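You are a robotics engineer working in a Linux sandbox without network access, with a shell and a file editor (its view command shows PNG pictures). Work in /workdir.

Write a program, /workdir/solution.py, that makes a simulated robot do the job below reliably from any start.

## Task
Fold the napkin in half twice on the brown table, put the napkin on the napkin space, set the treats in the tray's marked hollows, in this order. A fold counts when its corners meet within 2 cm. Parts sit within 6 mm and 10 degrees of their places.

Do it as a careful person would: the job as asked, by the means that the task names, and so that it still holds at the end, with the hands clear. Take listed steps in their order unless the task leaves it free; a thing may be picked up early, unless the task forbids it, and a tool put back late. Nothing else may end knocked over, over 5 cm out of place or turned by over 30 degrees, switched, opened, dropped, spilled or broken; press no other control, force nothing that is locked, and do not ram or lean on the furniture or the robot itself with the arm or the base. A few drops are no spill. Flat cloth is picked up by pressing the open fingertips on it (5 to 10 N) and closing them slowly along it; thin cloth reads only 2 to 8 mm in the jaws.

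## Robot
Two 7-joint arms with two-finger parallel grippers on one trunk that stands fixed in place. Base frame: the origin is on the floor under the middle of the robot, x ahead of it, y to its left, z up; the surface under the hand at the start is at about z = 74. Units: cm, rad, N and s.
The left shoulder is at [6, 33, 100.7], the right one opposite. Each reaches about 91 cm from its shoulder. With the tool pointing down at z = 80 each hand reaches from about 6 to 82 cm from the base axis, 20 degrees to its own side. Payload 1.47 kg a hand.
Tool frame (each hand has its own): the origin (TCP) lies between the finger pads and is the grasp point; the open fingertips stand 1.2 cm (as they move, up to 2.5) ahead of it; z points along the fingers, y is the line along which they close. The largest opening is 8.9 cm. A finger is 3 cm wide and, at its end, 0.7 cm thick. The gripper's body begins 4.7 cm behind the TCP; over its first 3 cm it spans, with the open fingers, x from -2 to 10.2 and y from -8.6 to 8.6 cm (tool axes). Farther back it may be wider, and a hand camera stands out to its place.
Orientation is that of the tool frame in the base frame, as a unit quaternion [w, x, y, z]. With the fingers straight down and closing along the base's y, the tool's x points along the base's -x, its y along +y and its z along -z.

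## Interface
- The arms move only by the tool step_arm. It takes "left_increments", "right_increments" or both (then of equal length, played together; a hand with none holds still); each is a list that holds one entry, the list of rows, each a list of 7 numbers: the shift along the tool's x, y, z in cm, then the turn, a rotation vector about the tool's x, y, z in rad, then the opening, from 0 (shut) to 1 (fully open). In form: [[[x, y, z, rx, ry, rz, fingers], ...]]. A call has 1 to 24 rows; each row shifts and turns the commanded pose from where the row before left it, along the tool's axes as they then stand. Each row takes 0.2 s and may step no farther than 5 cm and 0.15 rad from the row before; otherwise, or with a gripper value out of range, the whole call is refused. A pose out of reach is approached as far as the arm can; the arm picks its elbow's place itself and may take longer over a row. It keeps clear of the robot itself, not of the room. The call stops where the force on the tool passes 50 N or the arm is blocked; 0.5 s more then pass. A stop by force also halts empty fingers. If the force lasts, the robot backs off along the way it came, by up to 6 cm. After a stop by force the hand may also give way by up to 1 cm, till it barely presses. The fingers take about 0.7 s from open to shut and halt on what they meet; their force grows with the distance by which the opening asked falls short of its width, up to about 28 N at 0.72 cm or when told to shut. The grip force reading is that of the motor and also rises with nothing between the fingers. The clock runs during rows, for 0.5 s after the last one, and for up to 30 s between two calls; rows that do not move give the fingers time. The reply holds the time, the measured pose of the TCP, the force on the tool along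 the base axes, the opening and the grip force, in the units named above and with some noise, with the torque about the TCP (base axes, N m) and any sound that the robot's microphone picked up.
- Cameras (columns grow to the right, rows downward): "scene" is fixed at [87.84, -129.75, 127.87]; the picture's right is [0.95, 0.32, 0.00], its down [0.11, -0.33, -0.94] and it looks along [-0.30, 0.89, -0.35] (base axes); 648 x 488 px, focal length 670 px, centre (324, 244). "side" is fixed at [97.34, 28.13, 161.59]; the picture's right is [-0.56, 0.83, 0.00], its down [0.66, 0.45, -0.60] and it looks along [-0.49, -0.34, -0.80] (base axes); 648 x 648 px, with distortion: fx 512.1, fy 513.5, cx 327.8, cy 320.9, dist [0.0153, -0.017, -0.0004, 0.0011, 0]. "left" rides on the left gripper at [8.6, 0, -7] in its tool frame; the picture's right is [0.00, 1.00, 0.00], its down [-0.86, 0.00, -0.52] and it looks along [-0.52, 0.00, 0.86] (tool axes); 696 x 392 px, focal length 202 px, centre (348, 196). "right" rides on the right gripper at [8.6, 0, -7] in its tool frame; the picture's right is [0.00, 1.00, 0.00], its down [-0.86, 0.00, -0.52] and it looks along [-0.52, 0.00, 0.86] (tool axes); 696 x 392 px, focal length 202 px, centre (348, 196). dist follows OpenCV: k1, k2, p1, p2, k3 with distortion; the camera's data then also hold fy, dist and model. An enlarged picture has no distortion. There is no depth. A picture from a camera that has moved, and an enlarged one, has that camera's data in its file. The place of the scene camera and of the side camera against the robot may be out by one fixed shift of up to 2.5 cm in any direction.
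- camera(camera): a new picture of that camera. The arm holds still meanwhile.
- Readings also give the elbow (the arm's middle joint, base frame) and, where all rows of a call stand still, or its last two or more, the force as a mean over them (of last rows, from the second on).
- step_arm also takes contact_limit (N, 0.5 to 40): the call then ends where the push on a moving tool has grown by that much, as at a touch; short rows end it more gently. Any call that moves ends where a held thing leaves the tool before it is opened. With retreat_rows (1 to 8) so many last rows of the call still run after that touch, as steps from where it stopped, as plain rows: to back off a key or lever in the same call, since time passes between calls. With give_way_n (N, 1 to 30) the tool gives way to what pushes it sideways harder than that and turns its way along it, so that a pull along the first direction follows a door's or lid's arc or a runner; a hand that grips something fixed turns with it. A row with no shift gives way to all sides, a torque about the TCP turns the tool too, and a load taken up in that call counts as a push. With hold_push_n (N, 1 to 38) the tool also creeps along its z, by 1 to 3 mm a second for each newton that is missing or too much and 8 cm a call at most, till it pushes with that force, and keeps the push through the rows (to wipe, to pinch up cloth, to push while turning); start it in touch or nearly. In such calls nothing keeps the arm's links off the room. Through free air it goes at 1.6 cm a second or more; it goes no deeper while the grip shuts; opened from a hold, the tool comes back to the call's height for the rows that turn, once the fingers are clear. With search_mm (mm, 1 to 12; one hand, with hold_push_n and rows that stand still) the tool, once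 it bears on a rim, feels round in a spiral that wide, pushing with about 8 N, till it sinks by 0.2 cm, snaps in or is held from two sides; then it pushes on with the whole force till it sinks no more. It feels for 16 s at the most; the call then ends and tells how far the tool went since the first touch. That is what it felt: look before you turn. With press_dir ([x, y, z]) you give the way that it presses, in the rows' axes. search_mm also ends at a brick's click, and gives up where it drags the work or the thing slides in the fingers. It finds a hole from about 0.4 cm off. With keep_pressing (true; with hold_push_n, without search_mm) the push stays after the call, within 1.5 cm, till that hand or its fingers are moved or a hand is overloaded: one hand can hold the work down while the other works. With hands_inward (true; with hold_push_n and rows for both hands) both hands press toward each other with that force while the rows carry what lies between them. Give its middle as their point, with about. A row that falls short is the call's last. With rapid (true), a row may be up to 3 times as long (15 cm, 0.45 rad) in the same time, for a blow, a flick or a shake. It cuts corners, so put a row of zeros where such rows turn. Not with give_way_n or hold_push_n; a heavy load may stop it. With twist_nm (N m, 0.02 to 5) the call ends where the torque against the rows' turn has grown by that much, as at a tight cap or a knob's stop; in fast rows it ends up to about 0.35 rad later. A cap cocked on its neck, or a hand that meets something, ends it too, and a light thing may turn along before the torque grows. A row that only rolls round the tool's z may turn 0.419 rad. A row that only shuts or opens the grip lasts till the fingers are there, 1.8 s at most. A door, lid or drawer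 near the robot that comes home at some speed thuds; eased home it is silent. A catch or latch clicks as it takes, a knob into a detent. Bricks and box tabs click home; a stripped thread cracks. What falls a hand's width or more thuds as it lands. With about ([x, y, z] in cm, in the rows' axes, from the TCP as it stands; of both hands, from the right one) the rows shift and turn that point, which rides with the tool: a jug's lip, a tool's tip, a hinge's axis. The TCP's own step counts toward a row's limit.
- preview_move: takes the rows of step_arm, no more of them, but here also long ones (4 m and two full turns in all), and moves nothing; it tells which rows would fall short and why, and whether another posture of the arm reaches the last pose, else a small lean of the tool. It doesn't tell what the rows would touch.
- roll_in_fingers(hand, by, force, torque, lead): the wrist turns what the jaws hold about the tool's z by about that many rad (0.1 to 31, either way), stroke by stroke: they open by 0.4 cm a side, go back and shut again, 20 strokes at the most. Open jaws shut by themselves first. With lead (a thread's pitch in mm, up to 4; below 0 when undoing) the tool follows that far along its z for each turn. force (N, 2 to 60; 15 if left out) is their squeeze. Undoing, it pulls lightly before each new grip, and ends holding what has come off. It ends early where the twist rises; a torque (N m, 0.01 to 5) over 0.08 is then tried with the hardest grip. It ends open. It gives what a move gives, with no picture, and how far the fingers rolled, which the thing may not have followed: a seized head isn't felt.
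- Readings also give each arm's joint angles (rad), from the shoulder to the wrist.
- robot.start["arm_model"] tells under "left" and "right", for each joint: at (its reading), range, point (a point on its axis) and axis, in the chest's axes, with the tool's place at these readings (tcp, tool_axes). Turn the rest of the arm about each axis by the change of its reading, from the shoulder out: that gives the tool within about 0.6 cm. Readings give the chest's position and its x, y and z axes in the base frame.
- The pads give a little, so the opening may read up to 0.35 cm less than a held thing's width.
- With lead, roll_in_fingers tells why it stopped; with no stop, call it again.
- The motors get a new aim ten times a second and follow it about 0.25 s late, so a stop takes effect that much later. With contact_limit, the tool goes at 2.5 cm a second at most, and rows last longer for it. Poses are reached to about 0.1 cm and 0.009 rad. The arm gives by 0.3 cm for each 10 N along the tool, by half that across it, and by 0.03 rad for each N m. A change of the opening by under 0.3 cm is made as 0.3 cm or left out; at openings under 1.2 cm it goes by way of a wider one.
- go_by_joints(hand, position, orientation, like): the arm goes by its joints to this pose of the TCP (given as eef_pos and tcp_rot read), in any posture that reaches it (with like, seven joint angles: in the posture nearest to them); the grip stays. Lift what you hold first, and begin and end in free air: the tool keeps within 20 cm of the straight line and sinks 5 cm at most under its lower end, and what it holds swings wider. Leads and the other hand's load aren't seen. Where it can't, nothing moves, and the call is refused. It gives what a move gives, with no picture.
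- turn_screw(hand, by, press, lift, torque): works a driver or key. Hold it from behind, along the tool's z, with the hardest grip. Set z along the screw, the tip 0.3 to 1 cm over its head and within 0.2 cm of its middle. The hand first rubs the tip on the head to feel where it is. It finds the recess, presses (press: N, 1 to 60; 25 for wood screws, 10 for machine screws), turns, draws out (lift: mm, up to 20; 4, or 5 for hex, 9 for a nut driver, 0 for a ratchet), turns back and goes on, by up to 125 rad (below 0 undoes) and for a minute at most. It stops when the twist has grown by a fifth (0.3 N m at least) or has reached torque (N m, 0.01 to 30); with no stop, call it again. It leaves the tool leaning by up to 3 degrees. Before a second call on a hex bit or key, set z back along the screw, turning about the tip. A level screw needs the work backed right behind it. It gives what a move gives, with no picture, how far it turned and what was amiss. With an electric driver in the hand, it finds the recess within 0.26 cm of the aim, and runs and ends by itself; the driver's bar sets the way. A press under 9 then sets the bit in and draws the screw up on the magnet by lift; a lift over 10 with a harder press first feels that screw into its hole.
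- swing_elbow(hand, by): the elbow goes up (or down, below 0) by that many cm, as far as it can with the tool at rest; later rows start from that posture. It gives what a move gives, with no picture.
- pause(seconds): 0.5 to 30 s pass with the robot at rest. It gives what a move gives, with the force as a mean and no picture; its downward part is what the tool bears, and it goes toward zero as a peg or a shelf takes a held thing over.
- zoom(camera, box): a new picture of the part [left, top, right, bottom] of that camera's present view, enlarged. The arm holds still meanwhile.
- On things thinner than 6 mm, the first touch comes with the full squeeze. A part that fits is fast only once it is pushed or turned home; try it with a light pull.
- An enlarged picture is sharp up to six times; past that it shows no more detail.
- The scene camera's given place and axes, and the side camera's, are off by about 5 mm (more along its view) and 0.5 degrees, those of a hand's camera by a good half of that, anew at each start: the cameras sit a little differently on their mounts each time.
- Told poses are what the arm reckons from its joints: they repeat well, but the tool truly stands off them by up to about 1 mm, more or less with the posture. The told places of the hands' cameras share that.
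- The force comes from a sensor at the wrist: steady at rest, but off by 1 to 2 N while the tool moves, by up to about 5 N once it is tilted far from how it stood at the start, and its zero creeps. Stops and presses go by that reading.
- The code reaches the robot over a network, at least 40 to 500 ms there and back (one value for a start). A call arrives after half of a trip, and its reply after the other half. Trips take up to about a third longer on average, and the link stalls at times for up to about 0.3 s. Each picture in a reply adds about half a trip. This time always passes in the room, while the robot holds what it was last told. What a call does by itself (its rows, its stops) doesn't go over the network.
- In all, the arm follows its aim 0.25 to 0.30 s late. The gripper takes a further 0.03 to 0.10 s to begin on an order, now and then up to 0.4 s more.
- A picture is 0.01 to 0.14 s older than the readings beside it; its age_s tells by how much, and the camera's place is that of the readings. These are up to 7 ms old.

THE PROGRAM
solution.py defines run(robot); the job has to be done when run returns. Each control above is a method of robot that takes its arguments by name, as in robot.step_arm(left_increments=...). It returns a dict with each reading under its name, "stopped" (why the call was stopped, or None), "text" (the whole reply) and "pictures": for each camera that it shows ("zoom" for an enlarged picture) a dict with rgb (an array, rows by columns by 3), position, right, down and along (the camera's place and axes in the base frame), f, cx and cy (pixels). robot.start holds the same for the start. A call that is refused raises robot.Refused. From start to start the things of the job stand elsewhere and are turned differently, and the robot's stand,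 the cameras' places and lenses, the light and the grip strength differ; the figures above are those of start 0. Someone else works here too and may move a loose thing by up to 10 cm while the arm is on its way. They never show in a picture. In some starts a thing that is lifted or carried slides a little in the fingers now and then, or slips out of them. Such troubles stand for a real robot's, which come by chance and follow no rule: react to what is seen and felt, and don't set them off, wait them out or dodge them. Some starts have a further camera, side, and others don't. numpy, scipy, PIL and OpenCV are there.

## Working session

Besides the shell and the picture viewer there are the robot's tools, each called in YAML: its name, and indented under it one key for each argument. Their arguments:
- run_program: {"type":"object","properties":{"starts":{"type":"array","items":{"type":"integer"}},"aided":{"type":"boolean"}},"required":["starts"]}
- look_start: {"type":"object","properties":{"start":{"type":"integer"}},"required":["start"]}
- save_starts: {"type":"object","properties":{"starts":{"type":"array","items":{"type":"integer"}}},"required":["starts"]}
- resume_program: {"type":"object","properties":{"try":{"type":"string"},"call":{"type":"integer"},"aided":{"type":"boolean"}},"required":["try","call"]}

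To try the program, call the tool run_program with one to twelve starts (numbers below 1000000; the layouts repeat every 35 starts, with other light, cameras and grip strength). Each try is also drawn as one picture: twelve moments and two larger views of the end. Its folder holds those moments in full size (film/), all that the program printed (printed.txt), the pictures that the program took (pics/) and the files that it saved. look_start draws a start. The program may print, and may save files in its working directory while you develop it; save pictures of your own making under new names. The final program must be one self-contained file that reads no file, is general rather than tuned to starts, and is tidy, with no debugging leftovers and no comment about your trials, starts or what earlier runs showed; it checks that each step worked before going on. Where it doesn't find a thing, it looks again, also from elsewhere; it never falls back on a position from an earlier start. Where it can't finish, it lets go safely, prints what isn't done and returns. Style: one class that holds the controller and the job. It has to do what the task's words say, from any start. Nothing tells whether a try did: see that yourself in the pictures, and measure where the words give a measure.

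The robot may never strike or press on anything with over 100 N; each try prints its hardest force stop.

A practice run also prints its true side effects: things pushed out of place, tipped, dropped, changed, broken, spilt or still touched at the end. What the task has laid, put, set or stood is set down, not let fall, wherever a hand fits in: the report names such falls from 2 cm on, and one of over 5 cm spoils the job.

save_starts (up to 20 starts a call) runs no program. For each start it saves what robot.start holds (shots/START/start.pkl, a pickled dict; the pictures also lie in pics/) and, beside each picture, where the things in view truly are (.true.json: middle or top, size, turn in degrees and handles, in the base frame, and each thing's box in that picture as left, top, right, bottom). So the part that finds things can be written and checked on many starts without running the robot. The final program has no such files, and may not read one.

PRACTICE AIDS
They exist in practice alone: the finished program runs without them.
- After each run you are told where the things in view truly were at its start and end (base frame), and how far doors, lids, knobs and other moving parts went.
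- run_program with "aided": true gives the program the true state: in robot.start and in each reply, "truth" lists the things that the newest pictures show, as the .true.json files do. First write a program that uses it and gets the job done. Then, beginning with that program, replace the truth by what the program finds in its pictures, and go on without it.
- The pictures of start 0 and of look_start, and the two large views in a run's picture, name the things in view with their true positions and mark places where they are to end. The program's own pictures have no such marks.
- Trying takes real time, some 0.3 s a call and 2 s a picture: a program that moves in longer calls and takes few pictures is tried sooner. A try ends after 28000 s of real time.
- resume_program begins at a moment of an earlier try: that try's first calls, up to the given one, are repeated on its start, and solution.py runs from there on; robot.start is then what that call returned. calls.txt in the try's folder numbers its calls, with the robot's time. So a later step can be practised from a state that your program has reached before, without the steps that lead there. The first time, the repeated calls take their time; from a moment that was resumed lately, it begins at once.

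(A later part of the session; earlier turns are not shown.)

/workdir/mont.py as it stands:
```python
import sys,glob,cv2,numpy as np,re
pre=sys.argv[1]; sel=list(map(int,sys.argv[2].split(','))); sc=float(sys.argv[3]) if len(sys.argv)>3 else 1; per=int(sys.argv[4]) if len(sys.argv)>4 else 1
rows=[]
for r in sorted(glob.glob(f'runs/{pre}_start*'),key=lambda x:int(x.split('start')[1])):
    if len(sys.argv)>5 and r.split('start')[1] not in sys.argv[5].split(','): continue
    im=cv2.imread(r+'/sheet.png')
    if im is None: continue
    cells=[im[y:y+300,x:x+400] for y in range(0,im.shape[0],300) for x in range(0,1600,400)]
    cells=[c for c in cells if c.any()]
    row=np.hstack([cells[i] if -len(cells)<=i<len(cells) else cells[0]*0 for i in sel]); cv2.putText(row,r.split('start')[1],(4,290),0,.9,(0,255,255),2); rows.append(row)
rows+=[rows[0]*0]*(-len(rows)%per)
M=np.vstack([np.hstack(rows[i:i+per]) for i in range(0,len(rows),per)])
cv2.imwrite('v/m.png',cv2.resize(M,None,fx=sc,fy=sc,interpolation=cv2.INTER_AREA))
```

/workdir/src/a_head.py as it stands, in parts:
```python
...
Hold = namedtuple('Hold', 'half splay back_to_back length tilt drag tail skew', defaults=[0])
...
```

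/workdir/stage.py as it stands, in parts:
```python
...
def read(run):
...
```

run_program:
  starts: [700,707,717,735,742,752,770,777,787,805,812,822]
  aided: true

```text
start 700: the program ran to its end; ended at 114 s after 47 calls; force stops 0; side effects: none; picture: runs/043_start700/film.png
truly, at the start (base frame, cm): napkin middle [50.6, 17.4, 74.2], its own corners [[34.8, 33.2, 74.0], [34.2, 2.1, 74.0], [66.2, 1.1, 74.1], [66.8, 33.1, 74.0]], 100% lying open; brown table top [66.0, -5.0, 74.0], turned -90.0 degrees; napkin space top [47.1, -22.0, 74.8], turned -94.0 degrees; wooden treat tray middle [46.5, -31.1, 74.9], turned -94.0 degrees; small milk bottle middle [65.7, -58.3, 79.2], turned 145.0 degrees; mince pie middle [78.3, -30.0, 75.4], turned -69.0 degrees; small orange middle [68.8, -30.3, 76.2], turned 134.0 degrees; small apple middle [78.0, -13.7, 76.4], turned -91.0 degrees; carrot middle [64.8, -11.9, 75.1], turned 25.0 degrees
truly, at the end (base frame, cm): napkin middle [47.2, -22.1, 75.5], its own corners [[53.2, -14.6, 75.5], [53.8, -14.8, 75.6], [54.5, -15.1, 75.7], [53.9, -14.6, 75.7]], 22% lying open; brown table top [66.0, -5.0, 74.0], turned -90.0 degrees; napkin space top [47.1, -22.0, 74.8], turned -94.0 degrees; wooden treat tray middle [46.5, -31.1, 74.9], turned -94.0 degrees; small milk bottle middle [65.7, -58.3, 79.2], turned 145.0 degrees; mince pie middle [78.3, -30.0, 75.4], turned -69.0 degrees; small orange middle [68.8, -30.3, 76.2], turned 134.0 degrees; small apple middle [78.0, -13.7, 76.4], turned -91.0 degrees; carrot middle [64.8, -11.9, 75.1], turned 25.0 degrees
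-12 strip 0.8 square 1.0 tray 1.4

start 707: the program ran to its end; ended at 122 s after 48 calls; force stops 0; side effects: none; picture: runs/043_start707/film.png
truly, at the start (base frame, cm): napkin middle [56.4, 20.9, 74.2], its own corners [[35.8, 29.6, 74.0], [47.0, 0.6, 74.0], [77.0, 11.8, 74.1], [65.4, 41.6, 74.0]], 100% lying open; brown table top [66.0, -5.0, 74.0], turned -90.0 degrees; napkin space top [44.4, -21.4, 74.8], turned -87.0 degrees; wooden treat tray middle [44.8, -30.5, 74.9], turned -87.0 degrees; small milk bottle middle [65.6, -55.0, 79.2], turned 137.0 degrees; mince pie middle [64.4, -28.0, 75.4], turned -146.0 degrees; small orange middle [66.1, -45.3, 76.2], turned 88.0 degrees; small apple middle [81.1, -13.1, 76.4], turned 45.0 degrees; carrot middle [69.7, -16.3, 75.1], turned -17.0 degrees
truly, at the end (base frame, cm): napkin middle [44.7, -22.0, 75.5], its own corners [[50.4, -14.4, 74.8], [49.7, -14.0, 74.8], [50.2, -14.4, 74.8], [51.0, -14.6, 74.8]], 20% lying open; brown table top [66.0, -5.0, 74.0], turned -90.0 degrees; napkin space top [44.4, -21.4, 74.8], turned -87.0 degrees; wooden treat tray middle [44.8, -30.5, 74.9], turned -87.0 degrees; small milk bottle middle [65.6, -55.0, 79.2], turned 137.0 degrees; mince pie middle [64.4, -28.0, 75.4], turned -146.0 degrees; small orange middle [66.1, -45.3, 76.2], turned 88.0 degrees; small apple middle [81.1, -13.1, 76.4], turned 45.0 degrees; carrot middle [69.7, -16.3, 75.1], turned -17.0 degrees
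-12 strip 0.6 square 1.0 tray 1.4

start 717: the program ran to its end; ended at 108 s after 48 calls; force stops 0; side effects: none; picture: runs/043_start717/film.png
truly, at the start (base frame, cm): napkin middle [51.4, 19.6, 74.2], its own corners [[35.4, 35.3, 74.0], [35.2, 4.2, 74.0], [67.2, 3.5, 74.1], [67.4, 35.5, 74.0]], 100% lying open; brown table top [61.0, -5.0, 74.0], turned -90.0 degrees; napkin space top [44.2, -21.9, 74.8], turned -89.0 degrees; wooden treat tray middle [44.4, -31.1, 74.9], turned -89.0 degrees; small milk bottle middle [69.4, -26.7, 79.2], turned -13.0 degrees; mince pie middle [74.9, -14.7, 75.4], turned 24.0 degrees; small orange middle [72.7, -51.7, 76.2], turned -154.0 degrees; small apple middle [76.5, -5.8, 76.4], turned 55.0 degrees; carrot middle [62.2, -12.5, 75.1], turned 17.0 degrees
truly, at the end (base frame, cm): napkin middle [44.4, -22.5, 75.4], its own corners [[50.3, -14.9, 74.9], [50.0, -14.9, 74.9], [50.1, -15.5, 74.8], [50.8, -15.3, 75.0]], 19% lying open; brown table top [61.0, -5.0, 74.0], turned -90.0 degrees; napkin space top [44.2, -21.9, 74.8], turned -89.0 degrees; wooden treat tray middle [44.4, -31.1, 74.9], turned -89.0 degrees; small milk bottle middle [69.4, -26.7, 79.2], turned -13.0 degrees; mince pie middle [74.9, -14.7, 75.4], turned 24.0 degrees; small orange middle [72.7, -51.7, 76.2], turned -154.0 degrees; small apple middle [76.5, -5.8, 76.4], turned 55.0 degrees; carrot middle [62.2, -12.5, 75.1], turned 17.0 degrees
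-12 strip 0.5 square 1.2 tray 0.9

start 735: the program ran to its end; ended at 106 s after 47 calls; force stops 0; side effects: none; picture: runs/043_start735/film.png
truly, at the start (base frame, cm): napkin middle [50.6, 17.4, 74.2], its own corners [[34.8, 33.2, 74.0], [34.2, 2.1, 74.0], [66.2, 1.1, 74.1], [66.8, 33.1, 74.0]], 100% lying open; brown table top [66.0, -5.0, 74.0], turned -90.0 degrees; napkin space top [47.1, -22.0, 74.8], turned -94.0 degrees; wooden treat tray middle [46.5, -31.1, 74.9], turned -94.0 degrees; small milk bottle middle [65.7, -58.3, 79.2], turned 145.0 degrees; mince pie middle [78.3, -30.0, 75.4], turned -69.0 degrees; small orange middle [68.8, -30.3, 76.2], turned 134.0 degrees; small apple middle [78.0, -13.7, 76.4], turned -91.0 degrees; carrot middle [64.8, -11.9, 75.1], turned 25.0 degrees
truly, at the end (base frame, cm): napkin middle [47.4, -22.4, 75.7], its own corners [[55.2, -15.7, 75.5], [54.2, -15.0, 75.9], [54.1, -15.9, 75.7], [55.3, -16.5, 75.4]], 19% lying open; brown table top [66.0, -5.0, 74.0], turned -90.0 degrees; napkin space top [47.1, -22.0, 74.8], turned -94.0 degrees; wooden treat tray middle [46.5, -31.1, 74.9], turned -94.0 degrees; small milk bottle middle [65.7, -58.3, 79.2], turned 145.0 degrees; mince pie middle [78.3, -30.0, 75.4], turned -69.0 degrees; small orange middle [68.8, -30.3, 76.2], turned 134.0 degrees; small apple middle [78.0, -13.7, 76.4], turned -91.0 degrees; carrot middle [64.8, -11.9, 75.1], turned 25.0 degrees
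-6 strip 0.2 square 2.1 tray 1.9

start 742: the program ran to its end; ended at 142 s after 48 calls; force stops 0; side effects: none; picture: runs/043_start742/film.png
truly, at the start (base frame, cm): napkin middle [56.4, 20.9, 74.2], its own corners [[35.8, 29.6, 74.0], [47.0, 0.6, 74.0], [77.0, 11.8, 74.1], [65.4, 41.6, 74.0]], 100% lying open; brown table top [66.0, -5.0, 74.0], turned -90.0 degrees; napkin space top [44.4, -21.4, 74.8], turned -87.0 degrees; wooden treat tray middle [44.8, -30.5, 74.9], turned -87.0 degrees; small milk bottle middle [65.6, -55.0, 79.2], turned 137.0 degrees; mince pie middle [64.4, -28.0, 75.4], turned -146.0 degrees; small orange middle [66.2, -45.2, 76.2], turned 88.0 degrees; small apple middle [81.1, -13.1, 76.4], turned 45.0 degrees; carrot middle [69.7, -16.3, 75.1], turned -17.0 degrees
truly, at the end (base frame, cm): napkin middle [44.4, -21.6, 75.5], its own corners [[51.6, -14.1, 74.8], [51.2, -15.4, 74.9], [51.3, -14.1, 74.8], [51.2, -14.3, 75.6]], 21% lying open; brown table top [66.0, -5.0, 74.0], turned -90.0 degrees; napkin space top [44.4, -21.4, 74.8], turned -87.0 degrees; wooden treat tray middle [44.8, -30.5, 74.9], turned -87.0 degrees; small milk bottle middle [65.6, -55.0, 79.2], turned 137.0 degrees; mince pie middle [64.4, -28.0, 75.4], turned -146.0 degrees; small orange middle [66.2, -45.2, 76.2], turned 88.0 degrees; small apple middle [81.1, -13.1, 76.4], turned 45.0 degrees; carrot middle [69.7, -16.3, 75.1], turned -17.0 degrees
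-6 strip 0.3 square 1.5 tray 1.4

start 752: the program ran to its end; ended at 108 s after 47 calls; force stops 0; side effects: none; picture: runs/043_start752/film.png
truly, at the start (base frame, cm): napkin middle [51.4, 19.6, 74.2], its own corners [[35.4, 35.3, 74.0], [35.2, 4.2, 74.0], [67.2, 3.5, 74.1], [67.4, 35.5, 74.0]], 100% lying open; brown table top [61.0, -5.0, 74.0], turned -90.0 degrees; napkin space top [44.2, -21.9, 74.8], turned -89.0 degrees; wooden treat tray middle [44.4, -31.1, 74.9], turned -89.0 degrees; small milk bottle middle [69.4, -26.7, 79.2], turned -13.0 degrees; mince pie middle [74.9, -14.7, 75.4], turned 24.0 degrees; small orange middle [72.7, -51.7, 76.2], turned -154.0 degrees; small apple middle [76.5, -5.8, 76.4], turned 55.0 degrees; carrot middle [62.2, -12.5, 75.1], turned 17.0 degrees
truly, at the end (base frame, cm): napkin middle [44.4, -21.9, 75.3], its own corners [[50.9, -13.9, 74.8], [51.7, -14.9, 74.9], [52.0, -14.7, 74.8], [51.0, -14.5, 75.6]], 22% lying open; brown table top [61.0, -5.0, 74.0], turned -90.0 degrees; napkin space top [44.2, -21.9, 74.8], turned -89.0 degrees; wooden treat tray middle [44.4, -31.1, 74.9], turned -89.0 degrees; small milk bottle middle [69.4, -26.7, 79.2], turned -13.0 degrees; mince pie middle [74.9, -14.7, 75.4], turned 24.0 degrees; small orange middle [72.7, -51.7, 76.2], turned -154.0 degrees; small apple middle [76.5, -5.8, 76.4], turned 55.0 degrees; carrot middle [62.2, -12.5, 75.1], turned 17.0 degrees
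-6 strip 0.2 square 0.4 tray 1.4

start 770: the program ran to its end; ended at 109 s after 48 calls; force stops 0; side effects: none; picture: runs/043_start770/film.png
truly, at the start (base frame, cm): napkin middle [50.6, 17.4, 74.2], its own corners [[34.8, 33.2, 74.0], [34.2, 2.1, 74.0], [66.2, 1.1, 74.1], [66.8, 33.1, 74.0]], 100% lying open; brown table top [66.0, -5.0, 74.0], turned -90.0 degrees; napkin space top [47.1, -22.0, 74.8], turned -94.0 degrees; wooden treat tray middle [46.5, -31.1, 74.9], turned -94.0 degrees; small milk bottle middle [65.7, -58.3, 79.2], turned 145.0 degrees; mince pie middle [78.3, -30.0, 75.4], turned -69.0 degrees; small orange middle [68.8, -30.3, 76.2], turned 134.0 degrees; small apple middle [78.0, -13.7, 76.4], turned -91.0 degrees; carrot middle [64.8, -11.9, 75.1], turned 25.0 degrees
truly, at the end (base frame, cm): napkin middle [47.5, -21.9, 75.3], its own corners [[55.8, -15.4, 74.8], [53.7, -16.0, 74.9], [54.5, -15.1, 74.8], [56.3, -17.2, 75.2]], 22% lying open; brown table top [66.0, -5.0, 74.0], turned -90.0 degrees; napkin space top [47.1, -22.0, 74.8], turned -94.0 degrees; wooden treat tray middle [46.5, -31.1, 74.9], turned -94.0 degrees; small milk bottle middle [65.7, -58.3, 79.2], turned 145.0 degrees; mince pie middle [78.3, -30.0, 75.4], turned -69.0 degrees; small orange middle [68.8, -30.3, 76.2], turned 134.0 degrees; small apple middle [78.0, -13.7, 76.4], turned -91.0 degrees; carrot middle [64.8, -11.9, 75.1], turned 25.0 degrees
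6 strip 1.7 square 1.8 tray 2.9

start 777: the program ran to its end; ended at 111 s after 48 calls; force stops 0; side effects: none; picture: runs/043_start777/film.png
truly, at the start (base frame, cm): napkin middle [56.4, 20.9, 74.2], its own corners [[35.8, 29.6, 74.0], [47.0, 0.6, 74.0], [77.0, 11.8, 74.1], [65.4, 41.6, 74.0]], 100% lying open; brown table top [66.0, -5.0, 74.0], turned -90.0 degrees; napkin space top [44.4, -21.4, 74.8], turned -87.0 degrees; wooden treat tray middle [44.8, -30.5, 74.9], turned -87.0 degrees; small milk bottle middle [65.6, -55.0, 79.2], turned 137.0 degrees; mince pie middle [64.4, -28.0, 75.4], turned -146.0 degrees; small orange middle [66.1, -45.3, 76.2], turned 88.0 degrees; small apple middle [81.1, -13.1, 76.4], turned 45.0 degrees; carrot middle [69.7, -16.3, 75.1], turned -17.0 degrees
truly, at the end (base frame, cm): napkin middle [44.1, -21.4, 75.4], its own corners [[50.7, -12.8, 74.9], [50.1, -14.9, 74.9], [51.0, -13.6, 74.8], [51.1, -14.3, 75.0]], 22% lying open; brown table top [66.0, -5.0, 74.0], turned -90.0 degrees; napkin space top [44.4, -21.4, 74.8], turned -87.0 degrees; wooden treat tray middle [44.8, -30.5, 74.9], turned -87.0 degrees; small milk bottle middle [65.6, -55.0, 79.2], turned 137.0 degrees; mince pie middle [64.4, -28.0, 75.4], turned -146.0 degrees; small orange middle [66.1, -45.3, 76.2], turned 88.0 degrees; small apple middle [81.1, -13.1, 76.4], turned 45.0 degrees; carrot middle [69.7, -16.3, 75.1], turned -17.0 degrees
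6 strip 1.5 square 1.9 tray 2.2

start 787: the program ran to its end; ended at 105 s after 48 calls; force stops 0; side effects: none; picture: runs/043_start787/film.png
truly, at the start (base frame, cm): napkin middle [51.4, 19.6, 74.2], its own corners [[35.4, 35.3, 74.0], [35.2, 4.2, 74.0], [67.2, 3.5, 74.1], [67.4, 35.5, 74.0]], 100% lying open; brown table top [61.0, -5.0, 74.0], turned -90.0 degrees; napkin space top [44.2, -21.9, 74.8], turned -89.0 degrees; wooden treat tray middle [44.4, -31.1, 74.9], turned -89.0 degrees; small milk bottle middle [69.4, -26.7, 79.2], turned -13.0 degrees; mince pie middle [74.9, -14.7, 75.4], turned 24.0 degrees; small orange middle [72.7, -51.7, 76.2], turned -154.0 degrees; small apple middle [76.5, -5.8, 76.4], turned 55.0 degrees; carrot middle [62.2, -12.5, 75.1], turned 17.0 degrees
truly, at the end (base frame, cm): napkin middle [44.3, -22.4, 75.3], its own corners [[51.4, -14.3, 74.8], [49.9, -15.5, 75.0], [50.8, -15.0, 74.8], [50.6, -14.9, 75.2]], 21% lying open; brown table top [61.0, -5.0, 74.0], turned -90.0 degrees; napkin space top [44.2, -21.9, 74.8], turned -89.0 degrees; wooden treat tray middle [44.4, -31.1, 74.9], turned -89.0 degrees; small milk bottle middle [69.4, -26.7, 79.2], turned -13.0 degrees; mince pie middle [74.9, -14.7, 75.4], turned 24.0 degrees; small orange middle [72.7, -51.7, 76.2], turned -154.0 degrees; small apple middle [76.5, -5.8, 76.4], turned 55.0 degrees; carrot middle [62.2, -12.5, 75.1], turned 17.0 degrees
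6 strip 1.0 square 2.0 tray 1.9

start 805: the program ran to its end; ended at 122 s after 47 calls; force stops 0; side effects: none; picture: runs/043_start805/film.png
truly, at the start (base frame, cm): napkin middle [50.6, 17.4, 74.2], its own corners [[34.8, 33.2, 74.0], [34.2, 2.1, 74.0], [66.2, 1.1, 74.1], [66.8, 33.1, 74.0]], 100% lying open; brown table top [66.0, -5.0, 74.0], turned -90.0 degrees; napkin space top [47.1, -22.0, 74.8], turned -94.0 degrees; wooden treat tray middle [46.5, -31.1, 74.9], turned -94.0 degrees; small milk bottle middle [65.7, -58.3, 79.2], turned 145.0 degrees; mince pie middle [78.3, -30.0, 75.4], turned -69.0 degrees; small orange middle [68.8, -30.3, 76.2], turned 134.0 degrees; small apple middle [78.0, -13.7, 76.4], turned -91.0 degrees; carrot middle [64.8, -11.9, 75.1], turned 25.0 degrees
truly, at the end (base frame, cm): napkin middle [47.5, -22.3, 75.3], its own corners [[56.8, -16.6, 74.8], [54.1, -17.1, 75.1], [55.5, -15.8, 74.8], [55.3, -16.4, 75.3]], 21% lying open; brown table top [66.0, -5.0, 74.0], turned -90.0 degrees; napkin space top [47.1, -22.0, 74.8], turned -94.0 degrees; wooden treat tray middle [46.5, -31.1, 74.9], turned -94.0 degrees; small milk bottle middle [65.7, -58.3, 79.2], turned 145.0 degrees; mince pie middle [78.3, -30.0, 75.4], turned -69.0 degrees; small orange middle [68.8, -30.3, 76.2], turned 134.0 degrees; small apple middle [78.0, -13.7, 76.4], turned -91.0 degrees; carrot middle [64.8, -11.9, 75.1], turned 25.0 degrees
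12 strip 1.8 square 2.9 tray 2.8

start 812: the program ran to its end; ended at 121 s after 47 calls; force stops 0; side effects: none; picture: runs/043_start812/film.png
truly, at the start (base frame, cm): napkin middle [56.4, 20.9, 74.2], its own corners [[35.8, 29.6, 74.0], [47.0, 0.6, 74.0], [77.0, 11.8, 74.1], [65.4, 41.6, 74.0]], 100% lying open; brown table top [66.0, -5.0, 74.0], turned -90.0 degrees; napkin space top [44.4, -21.4, 74.8], turned -87.0 degrees; wooden treat tray middle [44.8, -30.5, 74.9], turned -87.0 degrees; small milk bottle middle [65.6, -55.0, 79.2], turned 137.0 degrees; mince pie middle [64.4, -28.0, 75.4], turned -146.0 degrees; small orange middle [66.1, -45.3, 76.2], turned 88.0 degrees; small apple middle [81.1, -13.1, 76.4], turned 45.0 degrees; carrot middle [69.7, -16.3, 75.1], turned -17.0 degrees
truly, at the end (base frame, cm): napkin middle [44.4, -21.7, 75.3], its own corners [[50.9, -13.1, 74.8], [50.1, -15.3, 75.4], [52.4, -14.7, 74.8], [51.5, -14.3, 75.7]], 21% lying open; brown table top [66.0, -5.0, 74.0], turned -90.0 degrees; napkin space top [44.4, -21.4, 74.8], turned -87.0 degrees; wooden treat tray middle [44.8, -30.5, 74.9], turned -87.0 degrees; small milk bottle middle [65.6, -55.0, 79.2], turned 137.0 degrees; mince pie middle [64.4, -28.0, 75.4], turned -146.0 degrees; small orange middle [66.1, -45.3, 76.2], turned 88.0 degrees; small apple middle [81.1, -13.1, 76.4], turned 45.0 degrees; carrot middle [69.7, -16.3, 75.1], turned -17.0 degrees
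12 strip 2.2 square 2.5 tray 2.5

start 822: the program ran to its end; ended at 117 s after 47 calls; force stops 0; side effects: none; picture: runs/043_start822/film.png
truly, at the start (base frame, cm): napkin middle [51.4, 19.6, 74.2], its own corners [[35.4, 35.3, 74.0], [35.2, 4.2, 74.0], [67.2, 3.5, 74.1], [67.4, 35.5, 74.0]], 100% lying open; brown table top [61.0, -5.0, 74.0], turned -90.0 degrees; napkin space top [44.2, -21.9, 74.8], turned -89.0 degrees; wooden treat tray middle [44.4, -31.1, 74.9], turned -89.0 degrees; small milk bottle middle [69.4, -26.7, 79.2], turned -13.0 degrees; mince pie middle [74.9, -14.7, 75.4], turned 24.0 degrees; small orange middle [72.7, -51.7, 76.2], turned -154.0 degrees; small apple middle [76.5, -5.8, 76.4], turned 55.0 degrees; carrot middle [62.2, -12.5, 75.1], turned 17.0 degrees
truly, at the end (base frame, cm): napkin middle [44.4, -22.1, 75.2], its own corners [[50.8, -13.3, 74.8], [51.3, -16.0, 74.9], [52.0, -15.2, 74.8], [51.1, -14.9, 75.0]], 22% lying open; brown table top [61.0, -5.0, 74.0], turned -90.0 degrees; napkin space top [44.2, -21.9, 74.8], turned -89.0 degrees; wooden treat tray middle [44.4, -31.1, 74.9], turned -89.0 degrees; small milk bottle middle [69.4, -26.7, 79.2], turned -13.0 degrees; mince pie middle [74.9, -14.7, 75.4], turned 24.0 degrees; small orange middle [72.7, -51.7, 76.2], turned -154.0 degrees; small apple middle [76.5, -5.8, 76.4], turned 55.0 degrees; carrot middle [62.2, -12.5, 75.1], turned 17.0 degrees
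12 strip 1.8 square 2.5 tray 2.7
```

```bash
cd /workdir; cat > al.py <<'E'
"""per run: corner offsets (along | across, about their mean) of strip, square, tray"""
import sys,glob,re,numpy as np
f=lambda x:' '.join('%4.1f'%v for v in x)
for p in sys.argv[1:]:
  out=[]
  for r in sorted(glob.glob(f'runs/{p}_*')):
    t=open(r+'/log.txt').read(); v=re.search(r' VAR (.*)',t); line=''
    for k in 'strip','square','tray':
        m=re.findall(r'CLOTH %s gap ([\d.]+) along \[(.*?)\] across \[(.*?)\].*top ([\d.]+)'%k,t)
        if not m: continue
        m=m[-1] if k!='strip' else m[0]; al,ac=np.array(m[1].split(),float),np.array(m[2].split(),float)
        if k=='strip': line+=' %s /%s'%(f([al[0]-al[3],al[1]-al[2]]),f([ac[0]-ac[3],ac[1]-ac[2]]))
        else: line+=' | %s /%s =%.1f'%(f(al-al.mean()),f(ac-ac.mean()),float(m[0]))
    out.append('%-4s %4s'%(v and v[1],r.split('start')[1])+line+(' ^%.1f'%(float(m[3])-74.8) if m else ''))
  print('\n'.join(sorted(out)))
E
python al.py 043
```

```text
-12   700  0.2  0.3 /-0.7  0.1 |  0.3 -0.5 -0.2  0.5 /-0.4  0.1  0.1  0.4 =1.0 | -0.2  0.1  0.2 -0.2 /-0.7 -0.1  0.6  0.0 =1.4 ^2.2
-12   707  0.5  0.0 /-0.4  0.0 |  0.2 -0.4 -0.0  0.2 /-0.4 -0.3  0.6  0.0 =1.0 |  0.0 -0.3  0.0  0.2 / 0.0 -0.6 -0.2  0.6 =1.4 ^2.5
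-12   717  0.3  0.4 /-0.4  0.4 | -0.2 -0.5  0.7  0.1 /-0.2 -0.1 -0.1  0.3 =1.2 | -0.2 -0.2  0.3  0.2 / 0.0 -0.3 -0.2  0.5 =0.9 ^3.0
-6    735  0.1  0.1 / 0.1  0.1 | -0.2 -0.9  0.5  0.7 / 0.4 -0.6 -0.3  0.6 =2.1 | -0.1 -0.8  0.1  0.7 / 0.5 -0.6 -0.6  0.6 =1.9 ^3.5
-6    742  0.0  0.1 /-0.1 -0.3 |  0.2 -0.6 -0.1  0.5 / 0.3 -0.6 -0.2  0.3 =1.5 | -0.4  0.9 -0.4 -0.2 / 0.3 -0.1 -0.0 -0.1 =1.4 ^2.9
-6    752  0.1 -0.2 / 0.0  0.1 | -0.0  0.1 -0.0 -0.0 /-0.0  0.1  0.2 -0.1 =0.4 | -0.6  0.4  0.2  0.0 /-0.5  0.3  0.6 -0.4 =1.4 ^2.7
12    805 -0.6 -1.3 / 0.4 -1.3 |  0.0  0.5 -0.4 -0.1 / 1.4 -1.4  0.1 -0.2 =2.9 |  0.0  0.7 -0.7 -0.1 / 1.4 -1.2  0.1 -0.1 =2.8 ^3.7
12    812 -1.0 -1.7 /-0.7 -1.4 | -0.9  0.5  0.1  0.2 / 0.1 -1.5  0.9  0.5 =2.5 | -1.2  0.9  0.4 -0.0 /-0.2 -1.1  1.2  0.2 =2.5 ^3.0
12    822 -1.5 -1.7 /-0.8 -0.2 | -1.5  1.0  0.4  0.0 /-0.5 -0.2  0.9 -0.2 =2.5 | -1.5  1.2  0.4  0.1 /-0.5  0.0  0.7 -0.2 =2.8 ^1.7
6     770 -0.6 -1.6 /-0.3 -0.7 | -0.8  0.3 -0.4  0.8 / 0.4 -0.9 -0.1  0.7 =1.8 | -0.6  0.2 -0.8  1.2 / 0.7 -1.4 -0.6  1.3 =2.9 ^1.6
6     777 -0.9 -1.5 /-0.3 -0.4 | -1.0  0.7 -0.3  0.5 / 0.1 -0.8  0.1  0.4 =1.9 | -1.1  0.9 -0.3  0.4 / 0.0 -0.7  0.3  0.3 =2.2 ^2.1
6     787 -0.5 -0.7 / 0.6 -0.7 | -0.4  0.8 -0.3 -0.1 / 0.9 -0.6 -0.1 -0.0 =2.0 | -0.6  0.6  0.1 -0.0 / 0.7 -0.8  0.1 -0.1 =1.9 ^3.3
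```

```bash
cd /workdir
python mont.py 043 0,1,3,4,5,7 0.66 1 700,707,717,735,742,752
```

```text
(no output)
```

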